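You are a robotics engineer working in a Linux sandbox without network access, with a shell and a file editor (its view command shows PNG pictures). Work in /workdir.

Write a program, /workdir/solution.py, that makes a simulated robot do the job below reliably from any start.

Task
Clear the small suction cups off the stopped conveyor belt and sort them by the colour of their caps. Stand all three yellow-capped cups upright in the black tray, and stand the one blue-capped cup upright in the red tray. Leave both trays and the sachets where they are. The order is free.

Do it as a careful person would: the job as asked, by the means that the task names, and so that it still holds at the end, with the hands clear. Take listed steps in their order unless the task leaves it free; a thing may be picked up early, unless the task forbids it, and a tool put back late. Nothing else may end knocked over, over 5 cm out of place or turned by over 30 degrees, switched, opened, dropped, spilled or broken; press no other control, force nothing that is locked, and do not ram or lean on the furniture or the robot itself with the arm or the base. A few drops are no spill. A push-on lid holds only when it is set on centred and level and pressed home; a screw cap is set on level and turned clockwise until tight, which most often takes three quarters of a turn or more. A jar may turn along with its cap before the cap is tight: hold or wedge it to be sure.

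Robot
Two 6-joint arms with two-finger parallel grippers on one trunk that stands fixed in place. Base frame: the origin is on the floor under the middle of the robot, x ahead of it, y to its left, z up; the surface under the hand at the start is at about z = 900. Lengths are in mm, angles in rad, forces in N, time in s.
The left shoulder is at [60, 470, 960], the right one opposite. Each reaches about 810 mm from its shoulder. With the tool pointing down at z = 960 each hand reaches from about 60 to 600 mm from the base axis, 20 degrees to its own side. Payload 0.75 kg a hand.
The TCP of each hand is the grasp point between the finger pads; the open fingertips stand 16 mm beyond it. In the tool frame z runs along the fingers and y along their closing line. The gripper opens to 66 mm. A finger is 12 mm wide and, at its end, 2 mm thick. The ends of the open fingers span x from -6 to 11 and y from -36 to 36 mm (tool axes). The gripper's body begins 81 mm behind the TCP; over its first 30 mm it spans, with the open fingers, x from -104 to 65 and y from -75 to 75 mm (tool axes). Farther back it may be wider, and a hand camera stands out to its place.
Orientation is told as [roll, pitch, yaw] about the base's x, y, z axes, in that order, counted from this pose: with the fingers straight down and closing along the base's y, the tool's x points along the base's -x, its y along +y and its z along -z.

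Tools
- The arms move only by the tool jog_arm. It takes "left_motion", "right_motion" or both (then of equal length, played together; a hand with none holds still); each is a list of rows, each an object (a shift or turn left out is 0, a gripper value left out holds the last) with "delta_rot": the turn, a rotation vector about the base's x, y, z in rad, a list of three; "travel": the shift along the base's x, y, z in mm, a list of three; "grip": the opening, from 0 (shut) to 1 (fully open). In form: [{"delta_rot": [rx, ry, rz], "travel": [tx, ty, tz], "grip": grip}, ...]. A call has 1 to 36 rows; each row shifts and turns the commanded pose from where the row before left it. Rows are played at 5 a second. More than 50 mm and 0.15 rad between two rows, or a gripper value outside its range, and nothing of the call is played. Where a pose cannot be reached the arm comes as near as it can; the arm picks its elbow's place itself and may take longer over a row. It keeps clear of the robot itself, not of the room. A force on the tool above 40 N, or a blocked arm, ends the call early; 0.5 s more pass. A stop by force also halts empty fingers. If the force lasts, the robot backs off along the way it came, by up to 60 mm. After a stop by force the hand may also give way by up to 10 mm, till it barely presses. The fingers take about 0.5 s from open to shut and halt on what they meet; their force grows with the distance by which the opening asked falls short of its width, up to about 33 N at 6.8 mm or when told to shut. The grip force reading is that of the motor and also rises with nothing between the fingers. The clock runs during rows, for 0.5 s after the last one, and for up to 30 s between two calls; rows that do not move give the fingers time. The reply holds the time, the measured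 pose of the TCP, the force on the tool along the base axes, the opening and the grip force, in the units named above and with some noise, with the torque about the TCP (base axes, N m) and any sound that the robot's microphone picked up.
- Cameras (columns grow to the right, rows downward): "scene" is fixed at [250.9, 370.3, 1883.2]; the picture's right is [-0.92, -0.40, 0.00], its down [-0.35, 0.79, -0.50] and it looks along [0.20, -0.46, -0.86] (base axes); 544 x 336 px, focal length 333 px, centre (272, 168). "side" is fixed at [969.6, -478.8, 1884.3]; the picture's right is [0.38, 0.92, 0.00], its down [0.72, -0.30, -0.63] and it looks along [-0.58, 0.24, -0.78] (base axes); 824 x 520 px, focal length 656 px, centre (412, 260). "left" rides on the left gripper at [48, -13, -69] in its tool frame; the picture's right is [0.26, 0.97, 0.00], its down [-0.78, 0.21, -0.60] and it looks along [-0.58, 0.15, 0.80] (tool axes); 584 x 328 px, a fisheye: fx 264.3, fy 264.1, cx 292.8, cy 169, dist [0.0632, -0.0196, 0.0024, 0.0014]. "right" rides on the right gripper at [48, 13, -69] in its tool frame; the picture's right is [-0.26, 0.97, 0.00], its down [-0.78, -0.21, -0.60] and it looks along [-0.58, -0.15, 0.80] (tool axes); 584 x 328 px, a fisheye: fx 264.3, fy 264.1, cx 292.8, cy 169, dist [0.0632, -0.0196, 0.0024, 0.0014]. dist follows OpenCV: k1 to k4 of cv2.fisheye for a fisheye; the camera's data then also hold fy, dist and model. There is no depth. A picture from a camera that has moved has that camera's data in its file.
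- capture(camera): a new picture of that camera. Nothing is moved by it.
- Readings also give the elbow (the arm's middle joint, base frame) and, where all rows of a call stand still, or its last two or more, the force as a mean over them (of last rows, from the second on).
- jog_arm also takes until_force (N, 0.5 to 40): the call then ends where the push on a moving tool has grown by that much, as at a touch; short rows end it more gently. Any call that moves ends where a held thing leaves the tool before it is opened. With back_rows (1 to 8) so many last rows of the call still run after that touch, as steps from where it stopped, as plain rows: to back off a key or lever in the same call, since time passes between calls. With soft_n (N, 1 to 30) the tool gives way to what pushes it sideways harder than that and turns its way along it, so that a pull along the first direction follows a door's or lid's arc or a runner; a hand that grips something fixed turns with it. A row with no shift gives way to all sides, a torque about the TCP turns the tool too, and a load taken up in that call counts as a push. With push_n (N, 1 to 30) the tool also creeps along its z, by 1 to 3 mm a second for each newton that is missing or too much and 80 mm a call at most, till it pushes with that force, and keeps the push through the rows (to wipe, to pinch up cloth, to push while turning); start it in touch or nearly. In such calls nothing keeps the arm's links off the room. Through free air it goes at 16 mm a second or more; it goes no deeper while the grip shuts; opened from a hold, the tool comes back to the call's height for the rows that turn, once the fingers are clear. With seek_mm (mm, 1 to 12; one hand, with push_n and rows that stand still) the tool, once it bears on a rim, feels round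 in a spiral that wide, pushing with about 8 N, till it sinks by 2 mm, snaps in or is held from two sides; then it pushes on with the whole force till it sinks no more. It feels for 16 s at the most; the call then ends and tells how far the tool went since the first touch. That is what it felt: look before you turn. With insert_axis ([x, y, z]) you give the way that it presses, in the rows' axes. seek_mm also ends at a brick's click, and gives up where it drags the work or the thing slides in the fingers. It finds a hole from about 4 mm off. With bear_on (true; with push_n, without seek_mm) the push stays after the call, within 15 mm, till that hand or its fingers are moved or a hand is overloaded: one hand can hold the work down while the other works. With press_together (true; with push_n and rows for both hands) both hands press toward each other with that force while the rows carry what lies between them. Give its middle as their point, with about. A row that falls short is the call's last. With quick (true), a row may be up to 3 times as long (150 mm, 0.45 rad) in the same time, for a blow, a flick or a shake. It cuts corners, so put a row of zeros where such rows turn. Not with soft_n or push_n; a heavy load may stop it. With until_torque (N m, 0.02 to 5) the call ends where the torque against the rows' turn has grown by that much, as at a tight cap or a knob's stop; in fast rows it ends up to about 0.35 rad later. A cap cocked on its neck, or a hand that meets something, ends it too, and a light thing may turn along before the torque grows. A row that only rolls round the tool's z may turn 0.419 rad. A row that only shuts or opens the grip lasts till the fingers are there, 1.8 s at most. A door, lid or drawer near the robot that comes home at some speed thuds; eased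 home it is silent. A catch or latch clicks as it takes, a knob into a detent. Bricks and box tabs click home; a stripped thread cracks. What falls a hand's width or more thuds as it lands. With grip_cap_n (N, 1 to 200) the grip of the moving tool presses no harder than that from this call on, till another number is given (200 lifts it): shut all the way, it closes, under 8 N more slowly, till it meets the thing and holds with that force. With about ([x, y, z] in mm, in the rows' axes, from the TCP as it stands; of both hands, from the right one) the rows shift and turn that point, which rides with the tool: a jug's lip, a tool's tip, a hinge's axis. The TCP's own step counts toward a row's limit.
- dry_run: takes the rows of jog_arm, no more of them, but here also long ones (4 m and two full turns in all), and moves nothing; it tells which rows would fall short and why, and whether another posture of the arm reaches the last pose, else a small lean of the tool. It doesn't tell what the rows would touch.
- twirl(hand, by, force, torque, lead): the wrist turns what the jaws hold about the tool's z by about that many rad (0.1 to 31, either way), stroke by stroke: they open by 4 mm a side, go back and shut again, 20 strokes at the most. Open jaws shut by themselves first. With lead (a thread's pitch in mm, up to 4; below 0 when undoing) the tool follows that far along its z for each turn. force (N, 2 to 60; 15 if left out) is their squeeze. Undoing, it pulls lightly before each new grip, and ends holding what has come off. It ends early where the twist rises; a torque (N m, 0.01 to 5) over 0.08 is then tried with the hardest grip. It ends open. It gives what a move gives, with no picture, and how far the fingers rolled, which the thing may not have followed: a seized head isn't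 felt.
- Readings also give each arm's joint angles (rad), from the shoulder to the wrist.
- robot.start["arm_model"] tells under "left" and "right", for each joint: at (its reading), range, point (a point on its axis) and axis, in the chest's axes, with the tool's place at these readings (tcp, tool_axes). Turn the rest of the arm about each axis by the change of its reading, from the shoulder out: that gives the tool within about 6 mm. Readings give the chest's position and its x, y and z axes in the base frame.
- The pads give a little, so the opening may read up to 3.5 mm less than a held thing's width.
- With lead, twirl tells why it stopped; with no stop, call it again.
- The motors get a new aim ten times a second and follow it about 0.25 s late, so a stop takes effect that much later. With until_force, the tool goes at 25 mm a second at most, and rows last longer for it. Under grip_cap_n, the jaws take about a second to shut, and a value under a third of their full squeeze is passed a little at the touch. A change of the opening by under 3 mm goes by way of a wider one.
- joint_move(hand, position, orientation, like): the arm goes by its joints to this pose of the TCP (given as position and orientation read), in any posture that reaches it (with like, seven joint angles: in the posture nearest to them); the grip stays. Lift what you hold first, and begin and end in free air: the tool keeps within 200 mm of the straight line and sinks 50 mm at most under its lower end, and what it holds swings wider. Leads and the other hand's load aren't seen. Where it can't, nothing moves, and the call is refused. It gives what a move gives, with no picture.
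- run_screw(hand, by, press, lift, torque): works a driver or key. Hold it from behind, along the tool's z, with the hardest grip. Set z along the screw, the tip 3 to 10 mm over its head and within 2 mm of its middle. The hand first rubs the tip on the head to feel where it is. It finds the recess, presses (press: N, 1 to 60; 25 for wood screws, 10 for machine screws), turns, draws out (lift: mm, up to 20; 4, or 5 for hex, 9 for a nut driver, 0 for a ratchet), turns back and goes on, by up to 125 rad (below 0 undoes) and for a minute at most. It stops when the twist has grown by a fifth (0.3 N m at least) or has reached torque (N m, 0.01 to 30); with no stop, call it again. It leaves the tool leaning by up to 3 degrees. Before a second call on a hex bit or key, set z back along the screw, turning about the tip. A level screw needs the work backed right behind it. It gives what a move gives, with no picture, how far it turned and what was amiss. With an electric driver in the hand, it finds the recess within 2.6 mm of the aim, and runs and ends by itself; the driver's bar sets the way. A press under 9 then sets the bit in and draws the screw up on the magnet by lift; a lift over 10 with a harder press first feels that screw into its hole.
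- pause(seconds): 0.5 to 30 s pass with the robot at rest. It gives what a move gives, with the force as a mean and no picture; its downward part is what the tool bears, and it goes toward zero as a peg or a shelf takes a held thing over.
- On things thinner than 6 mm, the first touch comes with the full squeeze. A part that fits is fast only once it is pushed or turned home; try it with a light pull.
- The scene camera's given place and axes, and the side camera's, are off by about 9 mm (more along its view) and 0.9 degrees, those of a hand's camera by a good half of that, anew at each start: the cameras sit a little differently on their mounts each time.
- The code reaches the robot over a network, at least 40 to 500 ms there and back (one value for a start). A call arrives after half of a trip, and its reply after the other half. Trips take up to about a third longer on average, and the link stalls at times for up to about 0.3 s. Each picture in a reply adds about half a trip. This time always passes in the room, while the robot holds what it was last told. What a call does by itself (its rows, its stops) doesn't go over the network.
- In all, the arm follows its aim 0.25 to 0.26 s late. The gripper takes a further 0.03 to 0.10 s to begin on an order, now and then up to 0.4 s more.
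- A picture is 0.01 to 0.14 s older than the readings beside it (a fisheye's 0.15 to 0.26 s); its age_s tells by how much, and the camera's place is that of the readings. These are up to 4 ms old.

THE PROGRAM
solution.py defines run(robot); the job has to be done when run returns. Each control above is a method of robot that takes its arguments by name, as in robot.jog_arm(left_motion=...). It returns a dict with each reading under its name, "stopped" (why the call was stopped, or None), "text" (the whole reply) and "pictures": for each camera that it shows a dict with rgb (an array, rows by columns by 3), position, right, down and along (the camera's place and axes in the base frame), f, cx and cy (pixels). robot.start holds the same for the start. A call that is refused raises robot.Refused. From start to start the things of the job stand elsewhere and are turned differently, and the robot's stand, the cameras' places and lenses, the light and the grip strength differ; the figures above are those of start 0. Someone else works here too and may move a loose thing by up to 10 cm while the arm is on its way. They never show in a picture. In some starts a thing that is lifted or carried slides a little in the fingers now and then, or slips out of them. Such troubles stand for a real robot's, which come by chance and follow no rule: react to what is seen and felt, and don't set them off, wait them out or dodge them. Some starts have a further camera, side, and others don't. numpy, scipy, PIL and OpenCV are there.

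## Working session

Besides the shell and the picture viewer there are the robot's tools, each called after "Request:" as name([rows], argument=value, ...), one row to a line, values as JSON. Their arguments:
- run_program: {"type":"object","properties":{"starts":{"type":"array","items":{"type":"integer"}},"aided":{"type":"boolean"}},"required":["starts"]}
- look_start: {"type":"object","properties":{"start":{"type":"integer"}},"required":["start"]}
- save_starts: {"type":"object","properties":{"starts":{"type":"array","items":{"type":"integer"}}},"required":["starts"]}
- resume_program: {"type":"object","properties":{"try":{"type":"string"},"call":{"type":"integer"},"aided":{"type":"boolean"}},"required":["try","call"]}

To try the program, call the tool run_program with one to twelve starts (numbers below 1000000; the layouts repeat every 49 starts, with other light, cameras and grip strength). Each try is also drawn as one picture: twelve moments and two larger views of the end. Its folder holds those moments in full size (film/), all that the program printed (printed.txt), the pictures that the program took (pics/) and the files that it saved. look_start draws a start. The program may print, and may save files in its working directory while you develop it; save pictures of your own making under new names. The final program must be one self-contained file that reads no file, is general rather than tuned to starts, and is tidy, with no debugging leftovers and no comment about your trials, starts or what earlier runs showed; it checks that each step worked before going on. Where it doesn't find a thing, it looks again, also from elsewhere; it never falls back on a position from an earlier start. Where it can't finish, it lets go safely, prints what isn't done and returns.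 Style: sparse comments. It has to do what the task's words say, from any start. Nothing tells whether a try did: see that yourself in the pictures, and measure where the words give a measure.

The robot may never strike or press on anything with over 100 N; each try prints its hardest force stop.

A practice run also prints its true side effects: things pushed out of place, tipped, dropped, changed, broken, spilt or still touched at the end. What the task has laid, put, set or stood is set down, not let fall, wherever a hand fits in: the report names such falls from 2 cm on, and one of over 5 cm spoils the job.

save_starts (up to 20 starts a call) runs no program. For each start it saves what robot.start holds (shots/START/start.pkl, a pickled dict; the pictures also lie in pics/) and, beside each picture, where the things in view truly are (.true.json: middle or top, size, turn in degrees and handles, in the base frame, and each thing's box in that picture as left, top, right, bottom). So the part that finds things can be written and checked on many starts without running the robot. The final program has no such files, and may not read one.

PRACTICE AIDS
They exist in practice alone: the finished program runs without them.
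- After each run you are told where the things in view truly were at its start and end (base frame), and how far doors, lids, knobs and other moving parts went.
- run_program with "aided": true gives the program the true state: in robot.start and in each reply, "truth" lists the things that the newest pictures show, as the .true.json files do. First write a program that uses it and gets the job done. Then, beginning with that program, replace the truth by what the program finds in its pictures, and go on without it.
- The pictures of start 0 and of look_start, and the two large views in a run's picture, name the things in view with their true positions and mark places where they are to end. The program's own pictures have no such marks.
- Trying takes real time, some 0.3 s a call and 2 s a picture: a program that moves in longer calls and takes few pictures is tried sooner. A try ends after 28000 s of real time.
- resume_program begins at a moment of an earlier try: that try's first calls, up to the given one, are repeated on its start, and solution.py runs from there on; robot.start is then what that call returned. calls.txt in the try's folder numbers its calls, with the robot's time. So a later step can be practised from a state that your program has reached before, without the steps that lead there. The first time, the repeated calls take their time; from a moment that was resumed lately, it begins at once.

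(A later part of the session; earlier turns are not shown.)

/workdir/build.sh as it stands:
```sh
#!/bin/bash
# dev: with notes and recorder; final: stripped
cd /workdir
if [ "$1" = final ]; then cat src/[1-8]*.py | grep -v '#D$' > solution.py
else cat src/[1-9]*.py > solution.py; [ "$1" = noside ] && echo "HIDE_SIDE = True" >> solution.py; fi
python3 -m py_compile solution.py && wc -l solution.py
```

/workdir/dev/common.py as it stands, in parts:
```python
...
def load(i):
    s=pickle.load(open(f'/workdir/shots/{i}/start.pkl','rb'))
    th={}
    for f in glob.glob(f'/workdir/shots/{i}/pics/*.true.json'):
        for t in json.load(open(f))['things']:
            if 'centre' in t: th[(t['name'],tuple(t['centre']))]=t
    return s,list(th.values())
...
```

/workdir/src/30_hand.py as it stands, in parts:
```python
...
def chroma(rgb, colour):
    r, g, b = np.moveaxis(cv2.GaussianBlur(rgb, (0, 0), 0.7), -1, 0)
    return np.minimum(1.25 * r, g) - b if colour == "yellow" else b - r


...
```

Request:
run_program(starts=[0,3], aided=true)

```text
start 0: the program ran to its end; ended at 214 s after 180 calls; force stops 0; side effects: none; picture: runs/009_start0/film.png
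truly, at the start (base frame, mm): yellow-capped suction cup middle [554.0, -57.0, 921.0], turned 154.0 degrees; black parts tray top [526.0, -218.0, 904.0], turned 105.0 degrees; yellow-capped suction cup middle [521.0, 4.0, 921.0], turned 109.0 degrees; yellow-capped suction cup middle [598.0, 129.0, 921.0], turned 47.0 degrees; blue-capped suction cup middle [466.0, 130.0, 921.0], turned 35.0 degrees; red hold tray top [500.0, 260.0, 904.0], turned 90.0 degrees; conveyor belt middle [505.0, -856.0, 871.0], slid to 0.0 (shut 0.0, open 4.0); red hold tray middle [500.0, 260.0, 914.0], turned 90.0 degrees; weed killer sachet middle [420.0, 370.0, 903.0], turned -172.0 degrees; black parts tray middle [526.0, -218.0, 914.0], turned 105.0 degrees
truly, at the end (base frame, mm): yellow-capped suction cup middle [528.0, -222.0, 925.0], turned -173.0 degrees; black parts tray top [526.0, -218.0, 904.0], turned 105.0 degrees; yellow-capped suction cup middle [579.0, -206.0, 925.0], turned 104.0 degrees; yellow-capped suction cup middle [476.0, -237.0, 925.0], turned 37.0 degrees; blue-capped suction cup middle [500.0, 262.0, 925.0], turned 52.0 degrees; red hold tray top [500.0, 260.0, 904.0], turned 90.0 degrees; weed killer sachet middle [420.0, 370.0, 903.0], turned -172.0 degrees; red hold tray middle [500.0, 260.0, 914.0], turned 90.0 degrees; black parts tray middle [526.0, -218.0, 914.0], turned 105.0 degrees; weed killer sachet middle [435.0, 570.0, 903.0], turned 166.0 degrees
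truly, parts that move: conveyor belt slides from 0 (shut) to 4 (open) mm: 0 at the start, 0 to 0 on the way, 0 at the end; belt direction switch turns from 0 (shut) to 60 (open) degrees: 0 at the start, 0 to 0 on the way, 0 at the end; belt speed switch turns from 0 (shut) to 60 (open) degrees: 0 at the start, 0 to 0 on the way, 0 at the end; check scale tare button slides from 0 (shut) to 2 (open) mm: -0 at the start, -0 to -0 on the way, -0 at the end
 -2. ]
    right 182.8 by [  3.6   7.9 -14. ] at [440.5 -19.  917.3] w 49.8 None
close 0 [443.  -12.6 918.2] 0.85 off [-7.9  2.1 -4.6] axis [-1.7  1.1]
    right 184.2 by [2.1 5.9 7. ] at [443.7 -11.1 925.4] w 49.8 None
close 0 [443.3 -13.2 918.7] 0.83 off [ 2.6 -1.  -0.3] axis [-2.  -0.1]
    right 185.8 by [0. 0. 0.] at [444.  -10.8 925.4] w 26.7 None
    right 187.3 by [ 0.  0. 40.] at [443.9 -10.1 954.4] w 26.7 None
    right 188.6 by [ 0.   0.  54.9] at [ 444.    -8.2 1018.4] w 26.7 None
held [ 3.   0.2 -1. ] 0.67 [ 3.   0.2 -0.9] 0.67 [-1.1 -0.7]
to [ 474.8 -235.9] 19.596263401595465
    right 192.0 by [  30.3 -228.    -9.1] at [ 474.2 -233.6 1001. ] w 26.7 None
follow side black [0. 0.] 0.73 0.73
follow scene black [0. 0.] 0.73 0.73
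follow side red [0. 0.] 0.64 0.64
follow scene red [0. 0.] 0.76 0.76
to [ 474.8 -235.9] 19.596263401595465
held [ 2.9  0.1 -0.9] 0.65 [ 4.1  0.5 -0.5] 0.45 [21.9  5.1]
    right 196.1 by [  0.1  -2.6 -43.6] at [ 472.6 -236.4  970.5] w 26.7 None
    right 197.4 by [  1.7   0.2 -27.1] at [ 474.9 -238.   947.2] w 26.7 None
    right 198.2 by [-0. -0. -4.] at [ 475.3 -238.3  942.6] w 26.7 None
    right 199.1 by [-0. -0. -4.] at [ 475.3 -238.7  938.8] w 26.7 None
    right 200.0 by [-0. -0. -4.] at [ 476.3 -238.8  935.7] w 26.7 None
    right 200.9 by [-0. -0. -4.] at [ 476.1 -238.8  931.4] w 26.7 None
    right 201.8 by [-0. -0. -4.] at [ 476.6 -238.4  929.1] w 26.7 None
    right 202.7 by [-0. -0. -4.] at [ 477.8 -238.   928.6] w 26.7 None
    right 203.5 by [-0. -0. -4.] at [ 478.7 -237.7  928.5] w 26.7 None
contact [ 4.4 -1.5 -0.9] [4.6 3.8 3.1 4.3 2.3 0.5 0.1]
    right 204.4 by [0.  0.  9.9] at [ 477.9 -237.7  928.7] w 26.7 None
    right 205.5 by [0. 0. 0.] at [ 476.2 -238.6  927.3] w 41.9 None
    right 206.8 by [ 0.  0. 25.] at [ 471.4 -240.6  932.4] w 41.9 None
    right 208.5 by [-10.7  -6.8  46.5] at [ 462.4 -245.8  979.5] w 41.9 None
stood [ 475.8 -241.3  922.3] [-2.8 -3.9 -0.3] 0.9 [-4.5 -0.3]
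    right 210.0 by [ 0.   0.  50.5] at [ 465.3 -246.  1028.4] w 41.9 None
    right 211.8 by [-236.9  -82.4   81.6] at [ 234.1 -326.3 1130. ] w 65.8 None
side black [ 529.7 -224.4] 104.0 0.77
side red [499.7 255.6] 88.0 0.64
scene black [ 523.8 -217.6] 106.0 0.8
scene red [491.8 252.4] 92.0 0.76
survey 211.8 [('yellow', ([ 581.5, -208.1])), ('yellow', ([ 530. , -224.4])), ('yellow', ([ 478.1, -240. ])), ('blue', ([505.3, 262.9]))] [('black', ([ 526.7, -221. ])), ('red', ([495.7, 254. ]))] [([6.6, 0.1]), ([ -9.2, -28.1])]

start 3: the program ran to its end; ended at 217 s after 177 calls; force stops 0; side effects: none; picture: runs/009_start3/film.png
truly, at the start (base frame, mm): yellow-capped suction cup middle [545.0, -17.0, 921.0], turned 24.0 degrees; black parts tray top [534.0, -180.0, 904.0], turned 103.0 degrees; yellow-capped suction cup middle [473.0, 53.0, 921.0], turned -107.0 degrees; yellow-capped suction cup middle [660.0, 136.0, 921.0], turned 112.0 degrees; blue-capped suction cup middle [470.0, 140.0, 921.0], turned 85.0 degrees; red hold tray top [500.0, 260.0, 904.0], turned 90.0 degrees; black parts tray middle [534.0, -180.0, 914.0], turned 103.0 degrees; red hold tray middle [500.0, 260.0, 914.0], turned 90.0 degrees; weed killer sachet middle [420.0, 370.0, 903.0], turned -172.0 degrees
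truly, at the end (base frame, mm): yellow-capped suction cup middle [517.0, -178.0, 925.0], turned 44.0 degrees; black parts tray top [534.0, -180.0, 904.0], turned 103.0 degrees; yellow-capped suction cup middle [584.0, -173.0, 925.0], turned -131.0 degrees; yellow-capped suction cup middle [490.0, -218.0, 925.0], turned 53.0 degrees; blue-capped suction cup middle [492.0, 263.0, 925.0], turned 113.0 degrees; red hold tray top [500.0, 260.0, 904.0], turned 90.0 degrees; weed killer sachet middle [420.0, 370.0, 903.0], turned -172.0 degrees; red hold tray middle [500.0, 260.0, 914.0], turned 90.0 degrees; weed killer sachet middle [435.0, 570.0, 903.0], turned 166.0 degrees; black parts tray middle [534.0, -180.0, 914.0], turned 103.0 degrees
truly, parts that move: belt direction switch turns from 0 (shut) to 60 (open) degrees: 0 at the start, 0 to 0 on the way, 0 at the end; check scale tare button slides from 0 (shut) to 2 (open) mm: -0 at the start, -0 to -0 on the way, -0 at the end
1.7  3.7] 3
    right 185.6 by [ 39.8  34.8 -67. ] at [436.4 -43.9 974.5] w 49.7 None
close 55 [447.  -25.5 920.4] 0.9 off [ 2.3  3.6 51.9] axis [-8.4 -5.3]
    right 187.3 by [  5.8  12.7 -34.5] at [443.  -32.  941.6] w 49.7 None
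close 15 [444.4 -24.1 920.1] 0.87 off [ 1.4  4.1 16.4] axis [-6.2 -1.8]
    right 188.7 by [  0.6   7.  -15.5] at [443.3 -25.8 925.8] w 49.7 None
close 0 [443.3 -23.8 920. ] 0.83 off [-0.4  1.3 -0.2] axis [-4.7 -0.4]
    right 190.3 by [0. 0. 0.] at [443.2 -25.  926.1] w 27.0 None
    right 191.8 by [ 0.  0. 40.] at [444.  -23.3 951.4] w 27.0 None
    right 193.1 by [ 0.   0.  58.6] at [ 446.8  -19.1 1015.4] w 27.0 None
held [ 0.1 -0.1 -0.5] 0.65 [ 0.6  0.3 -1.5] 0.63 [0.5 3.5]
to [ 485.7 -210.6] 5.619133755780606
    right 195.9 by [  37.8 -191.9   -5.4] at [ 485.  -210.9 1009.9] w 27.0 None
follow side black [0. 0.] 0.66 0.66
follow scene black [0. 0.] 0.67 0.67
follow side red [0. 0.] 0.67 0.67
follow scene red [0. 0.] 0.55 0.55
to [ 485.7 -210.6] 5.619133755780606
held [ 0.2  0.  -0.3] 0.62 [-0.2  0.   0.4] 0.65 [-3.7  5.3]
    right 201.0 by [ -0.4  -0.1 -51.8] at [ 482.1 -213.8  975.9] w 26.9 None
    right 202.6 by [  2.5   2.8 -31.8] at [ 485.  -212.4  944.6] w 26.9 None
    right 203.4 by [-0. -0. -4.] at [ 484.6 -212.4  940.4] w 26.9 None
    right 204.3 by [-0. -0. -4.] at [ 485.  -212.4  936.1] w 26.9 None
    right 205.2 by [-0. -0. -4.] at [ 485.6 -212.   933.4] w 26.9 None
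    right 206.0 by [-0. -0. -4.] at [ 486.3 -211.4  933.1] w 26.9 None
    right 206.9 by [-0. -0. -4.] at [ 487.8 -210.7  932.8] w 26.7 None
contact [3.2 0.3 2.7] [4.2 4.3 2.7 0.3 0.3]
    right 207.8 by [0.  0.  8.7] at [ 486.6 -211.3  933. ] w 26.7 None
    right 209.1 by [0. 0. 0.] at [ 485.2 -210.9  932.1] w 41.9 None
    right 210.3 by [ 0.  0. 25.] at [ 479.9 -214.1  935.2] w 41.9 None
    right 212.2 by [-16.3  -4.   46.2] at [ 465.9 -217.   983.1] w 41.9 None
stood [ 492.1 -213.6  928.9] [ 4.1 -2.7  2. ] 0.92 [-8.3  1.1]
    right 213.5 by [ 0.   0.  46.9] at [ 466.9 -215.3 1028.4] w 41.9 None
    right 215.6 by [-238.5 -113.    81.6] at [ 235.1 -325.4 1129.5] w 65.8 None
side black [ 536.2 -167.6] 102.0 0.62
side red [492.2 264.4] 90.0 0.67
scene black [ 528.4 -181. ] 104.0 0.69
scene red [488.4 277. ] 88.0 0.56
survey 215.6 [('yellow', ([ 511.7, -177.5])), ('yellow', ([ 483.5, -219.1])), ('yellow', ([ 581.1, -171.8])), ('blue', ([488.5, 275. ]))] [('black', ([ 532.3, -174.3])), ('red', ([490.3, 270.7]))] [([8.8, 0.8]), ([ 7.8, -5.3])]
```

View /workdir/runs/009_start3/film.png

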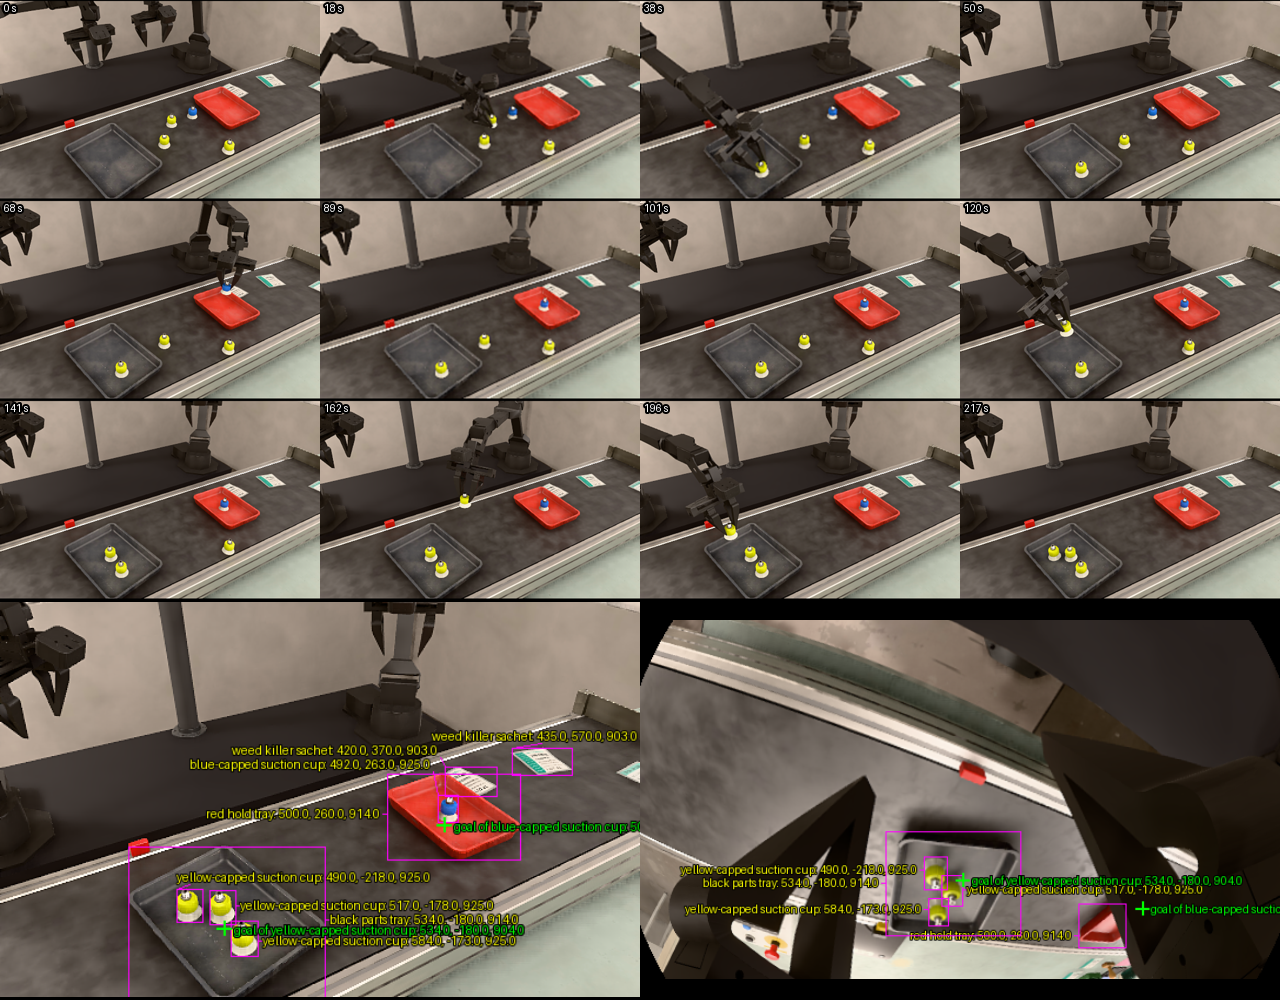

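```bash
cd /workdir; wc -l solution.py src/*; grep -v '^follow\|^side\|^scene' runs/009_start3/printed.txt | cut -c1-220 | head -130
```

```text
  936 solution.py
  126 src/10_base.py
  120 src/20_fixed.py
  138 src/30_hand.py
  130 src/40_arm.py
  130 src/50_plan.py
  247 src/60_job.py
   45 src/99_dev.py
 1872 total
    left 1.9 by [-44.7 231.6 -10.3] at [ 227.9  326.3 1113.2] w 65.9 None
    right 3.8 by [ -38.  -213.6   15.7] at [ 231.9 -326.7 1114.9] w 65.9 None
survey 3.8 [('yellow', ([462.1,  61.9])), ('yellow', ([535.7, -10.6])), ('yellow', ([653.9, 143.3])), ('blue', ([460.2, 151.1]))] [('black', ([ 522., -173.])), ('red', ([482., 274.]))] [([0.3, 2.6]), ([-0.3, -2.6])]
PLAN yellow [462.1  61.9] right 20 40.0 None
    right 12.2 by [176.2 317.2 -84.9] at [ 400.8  -16.1 1022.5] w 65.9 None
mount right [ 51.9  15.5 -75.2] 0.7248246
hover [('yellow', ([547.1, -10.6, 926.4])), ('yellow', ([474.4,  58.9, 923.2])), ('blue', ([469.6, 142.7, 924. ]))] [11.  -3.8] 3
    right 14.8 by [ 50.6  44.7 -51.7] at [450.6  28.7 969.8] w 50.0 None
close 55 [469.1  59.  920.8] 0.87 off [ 3.1  3.3 54.2] axis [-3.6 -0.4]
    right 16.4 by [ 11.1  20.3 -32. ] at [463.9  47.2 937.9] w 50.0 None
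close 15 [467.1  60.1 920.2] 0.93 off [ 0.6  5.2 15.4] axis [-2.5  0.4]
    right 17.8 by [  1.6  10.7 -12.2] at [465.9  58.8 924.6] w 50.0 None
close 0 [466.4  60.2 919.6] 0.83 off [ 0.6  0.4 -1.2] axis [-4.6 -1.4]
    right 19.9 by [0. 0. 0.] at [465.8  59.6 925.1] w 27.0 None
    right 21.3 by [ 0.  0. 40.] at [465.2  60.  943.7] w 27.0 None
    right 23.3 by [ 0.   0.  65.9] at [ 466.6   63.6 1025.6] w 26.7 None
held [ 3.9 -0.   1.9] 0.82 [ 3.7 -0.2  2.3] 0.8 [-1.2 -0.4]
to [ 579.2 -163.4] 18.844901281460196
    right 26.8 by [ 110.2 -228.4  -16. ] at [ 578.2 -163.5  997.7] w 26.7 None
to [ 579.2 -163.4] 18.844901281460196
held [ 3.8 -0.3  2.3] 0.77 [ 3.6 -0.3  2.6] 0.78 [-1.1  0.4]
    right 31.2 by [ -1.4  -1.3 -40.6] at [ 575.5 -166.3  971. ] w 26.7 None
    right 32.5 by [  1.3   1.5 -27.9] at [ 576.4 -165.4  954.8] w 26.7 None
    right 33.4 by [-0. -0. -4.] at [ 576.1 -165.5  950.6] w 26.7 None
    right 34.2 by [-0. -0. -4.] at [ 575. -166.  946.] w 26.7 None
    right 35.1 by [-0. -0. -4.] at [ 575.8 -166.   941.8] w 26.7 None
    right 36.0 by [-0. -0. -4.] at [ 576.  -165.9  938.5] w 26.7 None
    right 36.9 by [-0. -0. -4.] at [ 576.4 -165.4  936.4] w 26.7 None
    right 37.7 by [-0. -0. -4.] at [ 577.2 -165.2  936.2] w 26.7 None
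    right 38.6 by [-0. -0. -4.] at [ 577.9 -164.5  936.2] w 26.7 None
contact [1.1 0.3 7.1] [4.2 4.6 4.2 3.3 2.1 0.2 0. ]
    right 39.5 by [ 0.   0.  10.4] at [ 577.1 -165.   936.3] w 26.7 None
    right 41.2 by [0. 0. 0.] at [ 576.9 -164.6  936.6] w 41.9 None
    right 42.5 by [ 0.  0. 25.] at [ 573.2 -166.9  938.3] w 41.9 None
    right 44.2 by [-26.8 -16.2  38.5] at [ 550.8 -179.7  979.4] w 41.9 None
stood [ 581.5 -166.8  927.2] [ 1.9 -3.3 -3.6] 0.87 [-4.4 -0.1]
    right 45.6 by [ 0.   0.  50.6] at [ 550.5 -180.6 1024. ] w 41.9 None
    right 46.5 by [0. 0. 6.] at [ 551.1 -180.3 1028.8] w 41.9 None
    right 49.0 by [-322.7 -148.    81.2] at [ 230.8 -328.9 1139.7] w 65.8 None
survey 49.0 [('yellow', ([540.1, -12.4])), ('yellow', ([658.2, 141.7])), ('yellow', ([ 577.3, -171.3])), ('blue', ([464.5, 149.2]))] [('black', ([ 527.4, -174.7])), ('red', ([487.4, 272.3]))] [([5.2, 0.3]), ([ 3.5, -3.7]
PLAN blue [464.5 149.2] left 18 10.0 None
    left 54.5 by [ 236.7 -157.7  -52.9] at [ 462.7  171.3 1059.9] w 65.9 None
mount left [ 47.7 -14.8 -65.4] 0.7907482
hover [('yellow', ([545.4, -16.5, 932.9])), ('yellow', ([661.6, 132.9, 926.7])), ('blue', ([471.3, 134.4, 923.3]))] [ 5.1 -9.2] 3
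    left 57.1 by [  7.6 -27.8 -76.3] at [469.5 145.7 983.9] w 50.0 None
close 55 [470.  136.5 923.2] 0.88 off [ 0.3 -0.  55.3] axis [-3.7  9.4]
    left 58.9 by [  0.4  -6.9 -39.7] at [472.1 139.9 943.7] w 50.0 None
close 15 [469.5 137.5 923.6] 0.9 off [ 0.1 -2.7 14.2] axis [-1.6  6.2]
    left 60.3 by [ -2.5  -2.8 -13.9] at [470.5 137.  932.2] w 50.0 None
close 0 [468.9 138.  923.8] 0.83 off [ 1.2 -1.4  2. ] axis [-2.8  5.7]
    left 61.9 by [0. 0. 0.] at [470.4 136.9 931.5] w 26.7 None
    left 63.4 by [ 0.  0. 40.] at [466.6 135.5 955.2] w 26.7 None
    left 64.9 by [ 0.   0.  60.1] at [ 468.   134.7 1021.8] w 26.7 None
held [ 1.  -0.1  1.5] 0.77 [1.1 0.1 1.5] 0.77 [5.7 0.1]
to [491.8 261.1] 17.656722884103225
    left 67.4 by [ 24.  126.1  -6.5] at [ 492.6  257.6 1006.1] w 26.7 None
to [491.8 261.1] 17.656722884103225
held [0.9 0.1 1.3] 0.68 [ 13.   -4.6 -10.9] 0.45 [-10.8  -7.5]
    left 71.5 by [ -0.6   3.2 -42.6] at [491.7 265.4 967.7] w 26.7 None
    left 72.5 by [  0.3  -4.6 -18.2] at [493.  261.7 960.4] w 26.7 None
    left 73.4 by [-0. -0. -4.] at [492.7 261.3 956.8] w 26.7 None
    left 74.3 by [-0. -0. -4.] at [492.7 261.1 954.6] w 26.7 None
    left 75.2 by [-0. -0. -4.] at [492.1 260.9 951.4] w 26.7 None
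    left 76.0 by [-0. -0. -4.] at [491.6 261.  948. ] w 26.7 None
    left 76.9 by [-0. -0. -4.] at [491.4 261.1 944.9] w 26.7 None
    left 77.8 by [-0. -0. -4.] at [491.5 260.9 941.9] w 26.7 None
    left 78.6 by [-0. -0. -4.] at [492.8 260.3 937.4] w 26.7 None
    left 79.5 by [-0. -0. -4.] at [492.7 260.5 935.4] w 26.7 None
    left 80.4 by [-0. -0. -4.] at [493.3 260.2 934.5] w 26.7 None
contact [ 1.3 -0.6 -1. ] [3.6 2.2 3.2 3.4 3.1 3.  4.5 2.  0.9]
    left 81.3 by [ 0.   0.  10.1] at [491.7 260.5 935.1] w 26.7 None
    left 82.9 by [0. 0. 0.] at [491.3 260.6 935.1] w 41.7 None
    left 84.2 by [ 0.  0. 25.] at [489.6 260.9 949.5] w 41.7 None
    left 85.7 by [-3.9  8.6 38.5] at [488.5 268.1 982.1] w 41.7 None
stood [481.8 270.7 944.3] [-9.7  9.8 15.4] 0.53 [-0.9 -4. ]
    left 87.1 by [ 0.   0.  47.9] at [ 488.5  268.6 1029. ] w 41.7 None
    left 89.3 by [-260.1   59.7   81. ] at [ 236.   324.  1130.5] w 65.7 None
survey 89.3 [('yellow', ([544.5, -23.5])), ('yellow', ([662.7, 130.5])), ('yellow', ([ 581.7, -182.5])), ('blue', ([488.9, 264.3]))] [('black', ([ 532.8, -184.9])), ('red', ([490.8, 260.1]))] [([ 9.6, -9.9]), ([  7.9, -1
PLAN yellow [544.5 -23.5] right 16 30.0 None
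    right 94.9 by [249.  292.2 -95.6] at [ 474.6  -39.6 1035.8] w 65.8 None
mount right [ 51.9  15.7 -75.6] 0.7580093
hover [('yellow', ([ 583.4, -166.5,  938.5])), ('yellow', ([550.2, -12.1, 928. ])), ('blue', ([502.6, 269.7, 925.3]))] [ 7.  10.9] 3
the yellow cup is farther out than it seemed
    right 96.5 by [0. 0. 0.] at [ 474.7  -39.3 1036.1] w 65.8 None
    right 99.0 by [-246.3 -289.    73.9] at [ 232.2 -319.1 1115.5] w 65.8 None
survey 99.0 [('yellow', ([551.5, -12.6])), ('yellow', ([669.6, 141.3])), ('yellow', ([ 588.7, -171.6])), ('blue', ([495.9, 275.2]))] [('black', ([ 539.8, -174. ])), ('red', ([498.8, 271. ]))] [([16.6,  1. ]), ([14.9, -5.
PLAN yellow [551.5 -12.6] right 14 35.0 None
    right 104.8 by [241.7 288.6 -78.1] at [ 470.2  -39.1 1030.6] w 65.8 None
hover [('yellow', ([ 583.4, -164.2,  938.8])), ('yellow', ([548.7, -10.2, 929.2])), ('blue', ([500.5, 275.3, 925.2]))] [-1.2  3.3] 3
    right 106.8 by [ 45.6  21.3 -50.6] at [513.3 -19.6 979.9] w 49.8 None
close 55 [544.2  -9.1 926.4] 0.85 off [ 2.3  3.3 56.4] axis [-12.9  -1. ]
    right 108.7 by [ 20.4   8.1 -35.4] at [534.7  -9.3 942.7] w 49.8 None
close 15 [541.9  -8.5 924.2] 0.82 off [ 3.1 -0.9 13.3] axis [-4.7 -0.3]
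    right 110.1 by [  5.1   0.3 -12.7] at [539.9  -8.7 935. ] w 49.8 None
close 0 [541.9  -8.4 923.4] 0.82 off [ 3.5 -0.2  4.6] axis [-5.7  1. ]
    right 111.4 by [-0.2 -0.2 -5.8] at [540.3  -8.  929.8] w 49.8 None
close 0 [541.1  -8.1 923.4] 0.85 off [ 1.5 -0.4 -0.4] axis [-4.4  0.6]
    right 113.0 by [0. 0. 0.] at [540.6  -8.6 929.4] w 26.7 None
    right 114.7 by [ 0.  0. 40.] at [539.2  -9.9 965.1] w 26.7 None
    right 116.0 by [ -9.  -10.6  48.5] at [531.4 -17.7 985.1] w 26.7 None
    right 117.1 by [-7.3 -8.6 28.5] at [ 525.6  -25.2 1016.6] w 26.7 None
held [ 1.6  0.1 -1.4] 0.7 [ 1.7  0.2 -1.7] 0.7 [-0.3  2.2]
to [ 512.  -173.9] 17.045413926520126
    right 119.8 by [ -15.5 -149.9   -3. ] at [ 511.8 -175.9 1029.8] w 26.7 None
to [ 512.  -173.9] 17.045413926520126
held [3.7 0.1 1.6] 0.7 [ 3.4 -0.   2. ] 0.72 [-1.5 -2.6]
    right 124.2 by [ -1.7   0.8 -68.4] at [ 509.  -178.8  979.8] w 26.7 None
    right 125.7 by [  1.1   3.7 -32.4] at [ 510.4 -175.1  947.4] w 26.7 None
    right 126.5 by [-0. -0. -4.] at [ 510.2 -175.   943.7] w 26.7 None
    right 127.4 by [-0. -0. -4.] at [ 510.1 -175.   939.9] w 26.7 None
    right 128.3 by [-0. -0. -4.] at [ 510.1 -174.6  936.6] w 26.7 None
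    right 129.1 by [-0. -0. -4.] at [ 511.  -174.2  936.1] w 26.7 None
    right 130.0 by [-0. -0. -4.] at [ 511.5 -173.7  936. ] w 26.7 None
contact [1.4 1.4 2.6] [3.7 3.8 3.3 0.5 0.1]
    right 130.9 by [0.  0.  8.6] at [ 511.1 -173.7  936. ] w 26.7 None
    right 132.6 by [0. 0. 0.] at [ 510.5 -174.1  935.6] w 41.7 None
    right 133.8 by [ 0.  0. 25.] at [ 506.2 -176.9  935.6] w 41.7 None
    right 135.5 by [-21.9 -14.1  43.9] at [ 488.8 -186.8  987.7] w 41.7 None
stood [ 515.6 -173.7  926.8] [ 2.5 -1.6 -3.6] 0.87 [-9.3 -2.2]
    right 136.9 by [ 0.   0.  42.3] at [ 486.8 -188.2 1025.3] w 41.7 None
    right 139.0 by [-258.4 -140.1   84.7] at [ 233.  -322.3 1130.7] w 65.7 None
survey 139.0 [('yellow', ([659.3, 145.8])), ('yellow', ([ 509.4, -172. ])), ('yellow', ([ 578.2, -167.1])), ('blue', ([485.5, 279.8]))] [('black', ([ 529.4, -169.5])), ('red', ([488.4, 276.5]))] [([6.1, 5.4]), ([ 4.7, -0
PLAN yellow [659.3 145.8] left 4 35.0 [445.4 -19.8]
    left 146.8 by [ 356.  -142.3  -93.7] at [ 581.3  189.1 1031.3] w 65.7 None
mount left [ 47.7 -14.8 -65.4] 0.8260293
hover [('yellow', ([659.1, 133.2, 928.1]))] [ -0.1 -12.6] 1
    left 149.2 by [ 48.1 -39.8 -52.4] at [631.3 148.  977.4] w 49.7 None
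close 55 [657.9 134.3 925.8] 0.83 off [ 4.   0.6 53.4] axis [-2.8  2.6]
    left 150.8 by [ 17.   -8.5 -33.6] at [647.8 138.5 942.6] w 49.7 None
close 15 [657.4 135.1 925.1] 0.87 off [ 0.3  1.6 14.1] axis [-1.6  2.3]
```

```bash
cd /workdir; sed -i 's/    return np.minimum(1.25 \* r, g) - b if colour == "yellow" else b - r/    return np.maximum(np.minimum(1.25 * r, g) - b if colour == "yellow" else b - r, 0)/' src/30_hand.py; grep -n "np.maximum(np.minimum(1.25" src/30_hand.py
cat > dev/ev.py <<'EOF'
"""events from the truth in an aided log"""
import pickle,sys,glob,re,numpy as np
from scipy.spatial.transform import Rotation as Ro
np.set_printoptions(precision=0,suppress=True,linewidth=200)
R0=np.diag([-1.,1,-1])
for d in sorted(glob.glob(f'/workdir/runs/{sys.argv[1]}*')):
    try: L=pickle.load(open(d+'/log.pkl','rb'))
    except Exception as e: print(d,'no log'); continue
    txt=open(d+'/printed.txt').read().splitlines()
    print('==',d.split('/')[-1],len(L),'calls; plans',[l.split()[1][0]+re.search('(left|right) (-?\d+)',l)[0][0]+re.search('(left|right) (-?\d+)',l)[2] for l in txt if l.startswith('PLAN')])
    for l in txt:
        if not re.match(r'\s+(left|right) |side|scene|survey|PLAN|mount|hover|close|held|to |follow|contact|stood|#',l): print('   !',l[:200])
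    prev={}; inh={}; 
    for k,(name,kw,r) in enumerate(L):
        if 'truth' not in r or 'left_position' not in r: continue
        cur=[(t['name'].split()[0][:6],np.array(t['centre']),t.get('tilt',0),t['yaw']) for t in r['truth'] if 'centre' in t and ('cup' in t['name'] or 'tray' in t['name'] or 'sachet' in t['name'])]
        P={h:(np.array(r[h+'_position']),Ro.from_euler('xyz',r[h+'_orientation']).as_matrix()@R0,r[h+'_width']) for h in('left','right')}
        for n,c,tilt,yaw in cur:
            h=min(P,key=lambda h:np.linalg.norm(P[h][0]-c)); dd=np.linalg.norm(P[h][0]-c)
            if dd<30 and 15<P[h][2]<33:
                loc=(c-P[h][0])@P[h][1]
                if h in inh and np.linalg.norm(loc-inh[h])>3.2: print(f'   slide call {k} t {r["t"]}',n,loc-inh[h],'tilt',tilt,'z',c[2]); inh[h]=loc
                inh.setdefault(h,loc)
                if tilt>7: print(f'   heldtilt call {k}',tilt)
            else:
                old=[o for o in prev.get(n,[])]
                if old and len(old)>=sum(x[0]==n for x in cur):
                    o=min(old,key=lambda o:np.linalg.norm(o-c))
                    if np.linalg.norm(o-c)>3.5 and not(n=='weed' and np.linalg.norm(o-c)>120): print(f'   moved call {k} t {r["t"]}',n,o,'->',c,'tilt',tilt,'hand',h,round(dd),'w',P[h][2])
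        for h in P:
            if not 15<P[h][2]<33: inh.pop(h,None)
        for n in set(x[0] for x in cur):
            new=[x[1] for x in cur if x[0]==n]
            if len(new)>=len(prev.get(n,[])): prev[n]=new
            else:
                old=list(prev[n])
                for c in new: old.pop(int(np.argmin([np.linalg.norm(o-c) for o in old])))
                prev[n]=new+old
        if r['stopped']: print(f'   STOP call {k}',r['stopped'])
EOF
python3 -W ignore dev/ev.py 009; ./build.sh dev
```

```text
87:    return np.maximum(np.minimum(1.25 * r, g) - b if colour == "yellow" else b - r, 0)
== 009_start0 181 calls; plans ['bl18', 'yr19', 'yr14', 'yl15', 'yr20']
   slide call 22 t 32.6 red [11.  1. 24.] tilt 0 z 914.0
   slide call 23 t 33.5 blue-c [ -8.   0. -24.] tilt 3 z 935.0
   slide call 23 t 33.5 red [ 6.  0. 20.] tilt 0 z 914.0
   slide call 24 t 34.3 blue-c [ -6.  -0. -20.] tilt 3 z 931.0
   slide call 24 t 34.3 red [ 4.  0. 17.] tilt 0 z 914.0
   slide call 25 t 35.2 blue-c [ -4.  -1. -17.] tilt 3 z 927.0
   slide call 25 t 35.2 red [ 3.  0. 13.] tilt 0 z 914.0
   slide call 26 t 36.1 blue-c [ -2.   0. -13.] tilt 3 z 926.0
   slide call 26 t 36.1 red [ 3. -0. 12.] tilt 0 z 914.0
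   slide call 27 t 37.0 blue-c [ -3.  -0. -12.] tilt 3 z 926.0
   slide call 27 t 37.0 red [ 4. -0. 12.] tilt 0 z 914.0
   slide call 28 t 37.9 blue-c [ -3.   0. -12.] tilt 3 z 926.0
   slide call 28 t 37.9 red [ 4. -0. 12.] tilt 0 z 914.0
   slide call 50 t 65.7 yellow [-1. -3. -3.] tilt 2 z 1016.0
   slide call 86 t 107.3 yellow [-4. -2. -4.] tilt 3 z 1025.0
   slide call 92 t 114.5 black [15.  3. 25.] tilt 0 z 914.0
   slide call 93 t 115.3 yellow [-15.  -5. -25.] tilt 5 z 939.0
   slide call 93 t 115.3 black [13.  4. 22.] tilt 0 z 914.0
   slide call 94 t 116.2 yellow [-12.  -4. -22.] tilt 5 z 934.0
   slide call 94 t 116.2 black [10.  4. 18.] tilt 0 z 914.0
   slide call 95 t 117.1 yellow [-10.  -4. -18.] tilt 5 z 931.0
   slide call 95 t 117.1 black [ 9.  4. 15.] tilt 0 z 914.0
   slide call 96 t 118.0 yellow [ -9.  -5. -15.] tilt 5 z 927.0
   slide call 96 t 118.0 black [ 6.  5. 12.] tilt 0 z 914.0
   slide call 97 t 118.9 yellow [ -7.  -5. -11.] tilt 4 z 927.0
   slide call 97 t 118.9 black [ 8.  5. 11.] tilt 0 z 914.0
   slide call 98 t 119.8 yellow [ -7.  -5. -11.] tilt 3 z 926.0
   slide call 98 t 119.8 black [ 7.  5. 10.] tilt 0 z 914.0
   slide call 99 t 120.7 yellow [ -7.  -5. -10.] tilt 3 z 926.0
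   slide call 99 t 120.7 black [ 7.  5. 10.] tilt 0 z 914.0
   slide call 122 t 150.1 yellow [ 0. -3.  0.] tilt 1 z 1016.0
== 009_start3 178 calls; plans ['yr20', 'bl18', 'yr16', 'yr14', 'yl4', 'yr7']
   ! the yellow cup is farther out than it seemed
   ! the cup met something
   slide call 15 t 23.3 yellow [3. 2. 3.] tilt 2 z 1018.0
   slide call 21 t 31.2 yellow [-0. -1.  3.] tilt 2 z 961.0
   slide call 63 t 77.8 red [-5.  5. 19.] tilt 0 z 914.0
   slide call 64 t 78.6 blue-c [  3.  -5. -19.] tilt 1 z 928.0
   slide call 64 t 78.6 red [-3.  4. 15.] tilt 0 z 914.0
   slide call 65 t 79.5 blue-c [  3.  -5. -15.] tilt 1 z 926.0
   slide call 65 t 79.5 red [-3.  4. 13.] tilt 0 z 914.0
   slide call 66 t 80.4 blue-c [  3.  -4. -13.] tilt 1 z 925.0
   slide call 66 t 80.4 red [-3.  4. 12.] tilt 0 z 914.0
   slide call 67 t 81.3 blue-c [  4.  -4. -12.] tilt 1 z 926.0
   slide call 67 t 81.3 red [-5.  5. 13.] tilt 0 z 914.0
   slide call 97 t 119.8 yellow [ 2.  3. -1.] tilt 5 z 1021.0
   moved call 140 t 172.7 yellow [446. -28. 939.] -> [447. -29. 921.] tilt 0 hand left 29 w 49.8
   slide call 158 t 195.9 yellow [1. 0. 4.] tilt 2 z 1002.0
936 solution.py
```

Request:
run_program(starts=[1,2,4,5,6,7,8,9,11,22,29,34], aided=true)

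```text
start 1: the program ran to its end; ended at 205 s after 182 calls; force stops 0; side effects: none; picture: runs/010_start1/film.png
truly, at the start (base frame, mm): yellow-capped suction cup middle [533.0, -10.0, 921.0], turned -16.0 degrees; black parts tray top [519.0, -170.0, 904.0], turned 106.0 degrees; yellow-capped suction cup middle [469.0, 75.0, 921.0], turned -152.0 degrees; yellow-capped suction cup middle [606.0, 96.0, 921.0], turned -80.0 degrees; blue-capped suction cup middle [495.0, 141.0, 921.0], turned -110.0 degrees; red hold tray top [608.0, 348.0, 905.0], turned -160.0 degrees; conveyor belt middle [505.0, -807.0, 871.0], slid to 0.0 (shut 0.0, open 4.0); weed killer sachet middle [420.0, 420.0, 903.0], turned -172.0 degrees; black parts tray middle [519.0, -170.0, 914.0], turned 106.0 degrees; weed killer sachet middle [467.0, -1074.0, 903.0], turned -9.0 degrees; red hold tray middle [608.0, 348.0, 915.0], turned -160.0 degrees
truly, at the end (base frame, mm): yellow-capped suction cup middle [513.0, -160.0, 925.0], turned 36.0 degrees; black parts tray top [519.0, -170.0, 904.0], turned 106.0 degrees; yellow-capped suction cup middle [570.0, -150.0, 925.0], turned -174.0 degrees; yellow-capped suction cup middle [471.0, -183.0, 925.0], turned -137.0 degrees; blue-capped suction cup middle [610.0, 347.0, 927.0], turned -68.0 degrees; red hold tray top [608.0, 348.0, 905.0], turned -160.0 degrees; weed killer sachet middle [420.0, 420.0, 903.0], turned -172.0 degrees; black parts tray middle [519.0, -170.0, 914.0], turned 106.0 degrees; weed killer sachet middle [435.0, 620.0, 903.0], turned 166.0 degrees; red hold tray middle [608.0, 348.0, 915.0], turned -160.0 degrees
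truly, parts that move: conveyor belt slides from 0 (shut) to 4 (open) mm: 0 at the start, 0 to 0 on the way, 0 at the end; belt direction switch turns from 0 (shut) to 60 (open) degrees: 0 at the start, 0 to 0 on the way, 0 at the end; belt speed switch turns from 0 (shut) to 60 (open) degrees: 0 at the start, 0 to 0 on the way, 0 at the end; check scale tare button slides from 0 (shut) to 2 (open) mm: -0 at the start, -0 to -0 on the way, -0 at the end
    right 175.6 by [10.5  2.8 -9.6] at [472.6  -4.5 927.8] w 49.8 None
close 0 [474.3  -3.1 923.3] 0.9 off [-1.1 -0.3 -1. ] axis [-0.9 -3.7]
    right 177.1 by [0. 0. 0.] at [472.9  -4.  928.2] w 27.0 None
    right 178.5 by [ 0.  0. 40.] at [473.6  -2.9 954.8] w 27.0 None
    right 179.7 by [ 0.   0.  57.5] at [ 474.8   -1.7 1022.2] w 27.0 None
held [-0.6 -0.1 -1.5] 0.72 [-0.6 -0.2 -1.6] 0.78 [ 1.3 -3. ]
to [ 462.4 -183.3] 16.256343898134332
    right 182.4 by [ -14.1 -181.7   -9.9] at [ 463.2 -180.3 1007. ] w 27.0 None
follow side black [0. 0.] 0.75 0.75
follow scene black [0. 0.] 0.67 0.67
follow side red [0. 0.] 0.73 0.73
follow scene red [0. 0.] 0.66 0.66
to [ 462.4 -183.3] 16.256343898134332
held [-0.1 -0.4 -1.7] 0.7 [ 1.1  0.3 -3.3] 0.72 [ 4.7 -2.2]
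    right 186.7 by [ -2.5  -3.1 -46.8] at [ 458.1 -185.9  970.1] w 27.0 None
    right 188.0 by [  2.6   2.5 -23.9] at [ 461.4 -183.6  955.3] w 27.0 None
    right 188.8 by [-0. -0. -4.] at [ 461.5 -183.3  951. ] w 27.0 None
    right 189.6 by [-0. -0. -4.] at [ 461.2 -184.   947.3] w 27.0 None
    right 190.4 by [-0. -0. -4.] at [ 461.5 -184.   943.4] w 27.0 None
    right 191.2 by [-0. -0. -4.] at [ 461.7 -184.1  939.3] w 27.0 None
    right 192.0 by [-0. -0. -4.] at [ 461.3 -184.4  935.3] w 27.0 None
    right 192.8 by [-0. -0. -4.] at [ 461.9 -184.1  931.8] w 27.0 None
    right 193.7 by [-0. -0. -4.] at [ 462.  -183.9  929.2] w 27.0 None
    right 194.5 by [-0. -0. -4.] at [ 462.7 -183.9  928.9] w 26.6 None
    right 195.4 by [-0. -0. -4.] at [ 464.1 -183.4  928.6] w 26.6 None
contact [ 3.4  0.  -3.6] [4.3 3.7 3.9 4.1 4.  3.5 2.6 0.3 0.3]
    right 196.2 by [0.  0.  9.6] at [ 463.1 -183.6  928.6] w 26.6 None
    right 197.4 by [0. 0. 0.] at [ 462.1 -184.1  927.1] w 41.8 None
    right 198.6 by [ 0.  0. 25.] at [ 460.7 -185.3  933.3] w 41.8 None
    right 200.2 by [-25.6  -1.   41.4] at [ 437.8 -186.3  974. ] w 41.8 None
stood [ 463.2 -181.   923.6] [-1.8  2.4  0.9] 0.78 [-2.5 -2.1]
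    right 201.5 by [ 0.  0. 56.] at [ 437.4 -185.  1027.9] w 41.8 None
    right 203.5 by [-209.1 -143.4   82.1] at [ 232.2 -325.  1129.5] w 65.7 None
side black [ 514.3 -164. ] 106.0 0.77
side red [606.3 342. ] 20.0 0.73
scene black [ 514.3 -172.8] 106.0 0.71
scene red [600.3 345.2] 22.0 0.66
survey 203.5 [('yellow', ([ 509.6, -161. ])), ('yellow', ([ 467.7, -184.2])), ('yellow', ([ 566.9, -150.4])), ('blue', ([605.8, 341.9]))] [('black', ([ 514.3, -168.4])), ('red', ([603.3, 343.6]))] [([  4. , -11.5]), ([-9.5, 22.8])]

start 2: the program ran to its end; ended at 228 s after 197 calls; force stops 0; side effects: none; picture: runs/010_start2/film.png
truly, at the start (base frame, mm): yellow-capped suction cup middle [581.0, 25.0, 921.0], turned -42.0 degrees; black parts tray top [480.0, -115.0, 904.0], turned 85.0 degrees; yellow-capped suction cup middle [483.0, 57.0, 921.0], turned -60.0 degrees; yellow-capped suction cup middle [628.0, 82.0, 921.0], turned 178.0 degrees; blue-capped suction cup middle [520.0, 190.0, 921.0], turned -38.0 degrees; red hold tray top [500.0, 310.0, 904.0], turned 90.0 degrees; black parts tray middle [480.0, -115.0, 914.0], turned 85.0 degrees; red hold tray middle [500.0, 310.0, 914.0], turned 90.0 degrees; weed killer sachet middle [420.0, 420.0, 903.0], turned -172.0 degrees
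truly, at the end (base frame, mm): yellow-capped suction cup middle [476.0, -120.0, 925.0], turned -111.0 degrees; black parts tray top [480.0, -115.0, 904.0], turned 86.0 degrees; yellow-capped suction cup middle [529.0, -117.0, 925.0], turned -59.0 degrees; yellow-capped suction cup middle [427.0, -110.0, 925.0], turned 166.0 degrees; blue-capped suction cup middle [495.0, 305.0, 925.0], turned 3.0 degrees; red hold tray top [500.0, 310.0, 904.0], turned 90.0 degrees; weed killer sachet middle [420.0, 420.0, 903.0], turned -172.0 degrees; red hold tray middle [500.0, 310.0, 914.0], turned 90.0 degrees; black parts tray middle [480.0, -115.0, 914.0], turned 86.0 degrees; weed killer sachet middle [435.0, 620.0, 903.0], turned 166.0 degrees
truly, parts that move: belt direction switch turns from 0 (shut) to 60 (open) degrees: 0 at the start, 0 to 0 on the way, 0 at the end; check scale tare button slides from 0 (shut) to 2 (open) mm: -0 at the start, -0 to -0 on the way, -0 at the end
11.1] 3
    right 199.1 by [ 25.3  43.8 -58.3] at [400.  35. 978.] w 49.9 None
close 55 [416.6  58.7 922.4] 0.87 off [ 0.8 -0.2 56.7] axis [-9.1 -8.4]
    right 200.7 by [ 11.4  16.3 -36.6] at [412.   52.2 942.7] w 49.9 None
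close 15 [415.8  59.7 922.8] 0.82 off [ 1.4  1.2 15.4] axis [-7.8 -4.6]
    right 201.9 by [  2.8   6.1 -14. ] at [413.7  54.8 926.2] w 49.9 None
close 0 [413.8  58.3 920.7] 0.72 off [-1.4  1.9  0.3] axis [-5.1 -1.6]
    right 203.4 by [0. 0. 0.] at [414.   56.5 926.9] w 27.3 None
    right 204.8 by [ 0.  0. 40.] at [414.4  57.6 953.8] w 27.3 None
    right 206.0 by [ 0.   0.  57.2] at [ 414.5   58.3 1022.4] w 27.3 None
held [-0.6  0.1 -0.8] 0.6 [-0.8  0.2 -0.6] 0.62 [-3.7  0.6]
to [ 473.8 -109.4] 14.391197613112396
    right 209.1 by [  57.6 -167.6  -11.4] at [ 474.5 -102.5  996.8] w 26.9 None
follow side black [0. 2.] 0.72 0.72
follow scene black [0. 0.] 0.61 0.61
follow side red [0. 0.] 0.73 0.73
follow scene red [0. 0.] 0.64 0.64
to [ 473.8 -109.4] 14.391197613112396
held [-0.8 -0.2  0.4] 0.55 [ 3.   2.5 -5.6] 0.45 [13.4  3.6]
    right 213.3 by [ -2.4  -6.8 -37.9] at [ 470.6 -110.7  959.4] w 26.9 None
    right 214.3 by [  1.5   1.4 -14.5] at [ 471.8 -109.9  955.2] w 26.9 None
    right 215.1 by [-0. -0. -4.] at [ 471.1 -110.3  951.6] w 26.9 None
    right 215.9 by [-0. -0. -4.] at [ 471.  -110.5  948.3] w 26.9 None
    right 216.7 by [-0. -0. -4.] at [ 471.8 -110.5  947.4] w 26.9 None
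    right 217.5 by [-0. -0. -4.] at [ 471.3 -111.1  944.1] w 26.9 None
    right 218.3 by [-0. -0. -4.] at [ 471.9 -110.6  943.2] w 26.9 None
contact [-0.2 -1.3 12.3] [3.6 3.3 0.9 3.3 0.9]
    right 219.1 by [0. 0. 8.] at [ 470.7 -112.7  942.5] w 26.9 None
    right 220.3 by [0. 0. 0.] at [ 470.  -113.   942.4] w 41.7 None
    right 221.4 by [ 0.  0. 25.] at [ 469.7 -113.9  954.7] w 41.7 None
    right 222.8 by [-27.2   3.   33.8] at [ 445.1 -107.9  989.3] w 41.7 None
stood [ 475.6 -113.4  930.7] [ 3.2 -0.4 -5.9] 0.83 [-11.7   6.3]
    right 224.1 by [ 0.   0.  40.7] at [ 446.2 -107.2 1029.1] w 41.7 None
    right 226.3 by [-217.9 -221.2   80.9] at [ 231.1 -324.7 1134.8] w 65.9 None
side black [ 474.9 -104.8] 86.0 0.7
side red [488.9 309.2] 90.0 0.73
scene black [ 472.8 -114. ] 86.0 0.75
scene red [494.8 308. ] 88.0 0.64
survey 226.3 [('yellow', ([ 421.5, -104.9])), ('yellow', ([ 470.6, -114.4])), ('yellow', ([ 523.9, -111.7])), ('blue', ([490.6, 307.4]))] [('black', ([ 473.8, -109.4])), ('red', ([491.8, 308.6]))] [([-11.7,  -2.7]), ([11.4,  1.9])]

start 4: the program ran to its end; ended at 199 s after 175 calls; force stops 0; side effects: none; picture: runs/010_start4/film.png
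truly, at the start (base frame, mm): yellow-capped suction cup middle [543.0, 20.0, 921.0], turned -128.0 degrees; black parts tray top [553.0, -171.0, 904.0], turned 11.0 degrees; yellow-capped suction cup middle [481.0, 119.0, 921.0], turned -180.0 degrees; yellow-capped suction cup middle [582.0, 154.0, 921.0], turned 84.0 degrees; blue-capped suction cup middle [504.0, 176.0, 921.0], turned 78.0 degrees; red hold tray top [500.0, 310.0, 904.0], turned 90.0 degrees; red hold tray middle [500.0, 310.0, 914.0], turned 90.0 degrees; black parts tray middle [553.0, -171.0, 914.0], turned 11.0 degrees; weed killer sachet middle [420.0, 420.0, 903.0], turned -172.0 degrees
truly, at the end (base frame, mm): yellow-capped suction cup middle [552.0, -172.0, 925.0], turned -127.0 degrees; black parts tray top [553.0, -171.0, 904.0], turned 11.0 degrees; yellow-capped suction cup middle [542.0, -119.0, 925.0], turned -140.0 degrees; yellow-capped suction cup middle [560.0, -226.0, 925.0], turned 103.0 degrees; blue-capped suction cup middle [498.0, 314.0, 925.0], turned 77.0 degrees; red hold tray top [500.0, 310.0, 904.0], turned 90.0 degrees; weed killer sachet middle [420.0, 420.0, 903.0], turned -172.0 degrees; red hold tray middle [500.0, 310.0, 914.0], turned 90.0 degrees; black parts tray middle [553.0, -171.0, 914.0], turned 11.0 degrees; weed killer sachet middle [435.0, 620.0, 903.0], turned 166.0 degrees
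truly, parts that move: belt direction switch turns from 0 (shut) to 60 (open) degrees: 0 at the start, 0 to 0 on the way, 0 at the end; belt speed switch turns from 0 (shut) to 60 (open) degrees: 0 at the start, 0 to 0 on the way, 0 at the end; check scale tare button slides from 0 (shut) to 2 (open) mm: -0 at the start, -0 to -0 on the way, -0 at the end; emergency stop slides from 0 (shut) to 8 (open) mm: 0 at the start, 0 to 0 on the way, 0 at the end
axis [-5.4 -3.7]
    right 168.6 by [  4.6   3.4 -12.6] at [454.7   9.7 924.7] w 49.8 None
close 0 [457.5  11.3 921.4] 0.85 off [-3.2 -1.2 -1.9] axis [-4.9 -2.9]
    right 169.9 by [2.4 1.1 2.9] at [458.2  12.3 927.1] w 49.8 None
close 0 [457.6  11.2 921. ] 0.85 off [ 1.8 -0.2 -0.7] axis [-5.4 -2.5]
    right 171.4 by [0. 0. 0.] at [458.2  11.9 927.2] w 26.8 None
    right 172.8 by [ 0.  0. 40.] at [458.5  11.8 966.9] w 26.8 None
    right 174.1 by [-7.2 -8.7 44.1] at [453.2   5.7 999.4] w 26.8 None
    right 174.9 by [-4.2 -5.  11.6] at [450.9   3.1 999.9] w 26.8 None
    right 175.7 by [-3.6 -4.4 11.1] at [ 447.3   -1.1 1011.6] w 26.8 None
held [ 1.9  0.  -1.1] 0.67 [ 1.8  0.  -0.9] 0.67 [-1.5  0.2]
to [ 560.  -227.5] 16.879807126627444
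    right 179.1 by [ 112.7 -227.    -0.6] at [ 555.5 -231.7 1034.8] w 26.8 None
follow side black [-8. -6.] 0.68 0.68
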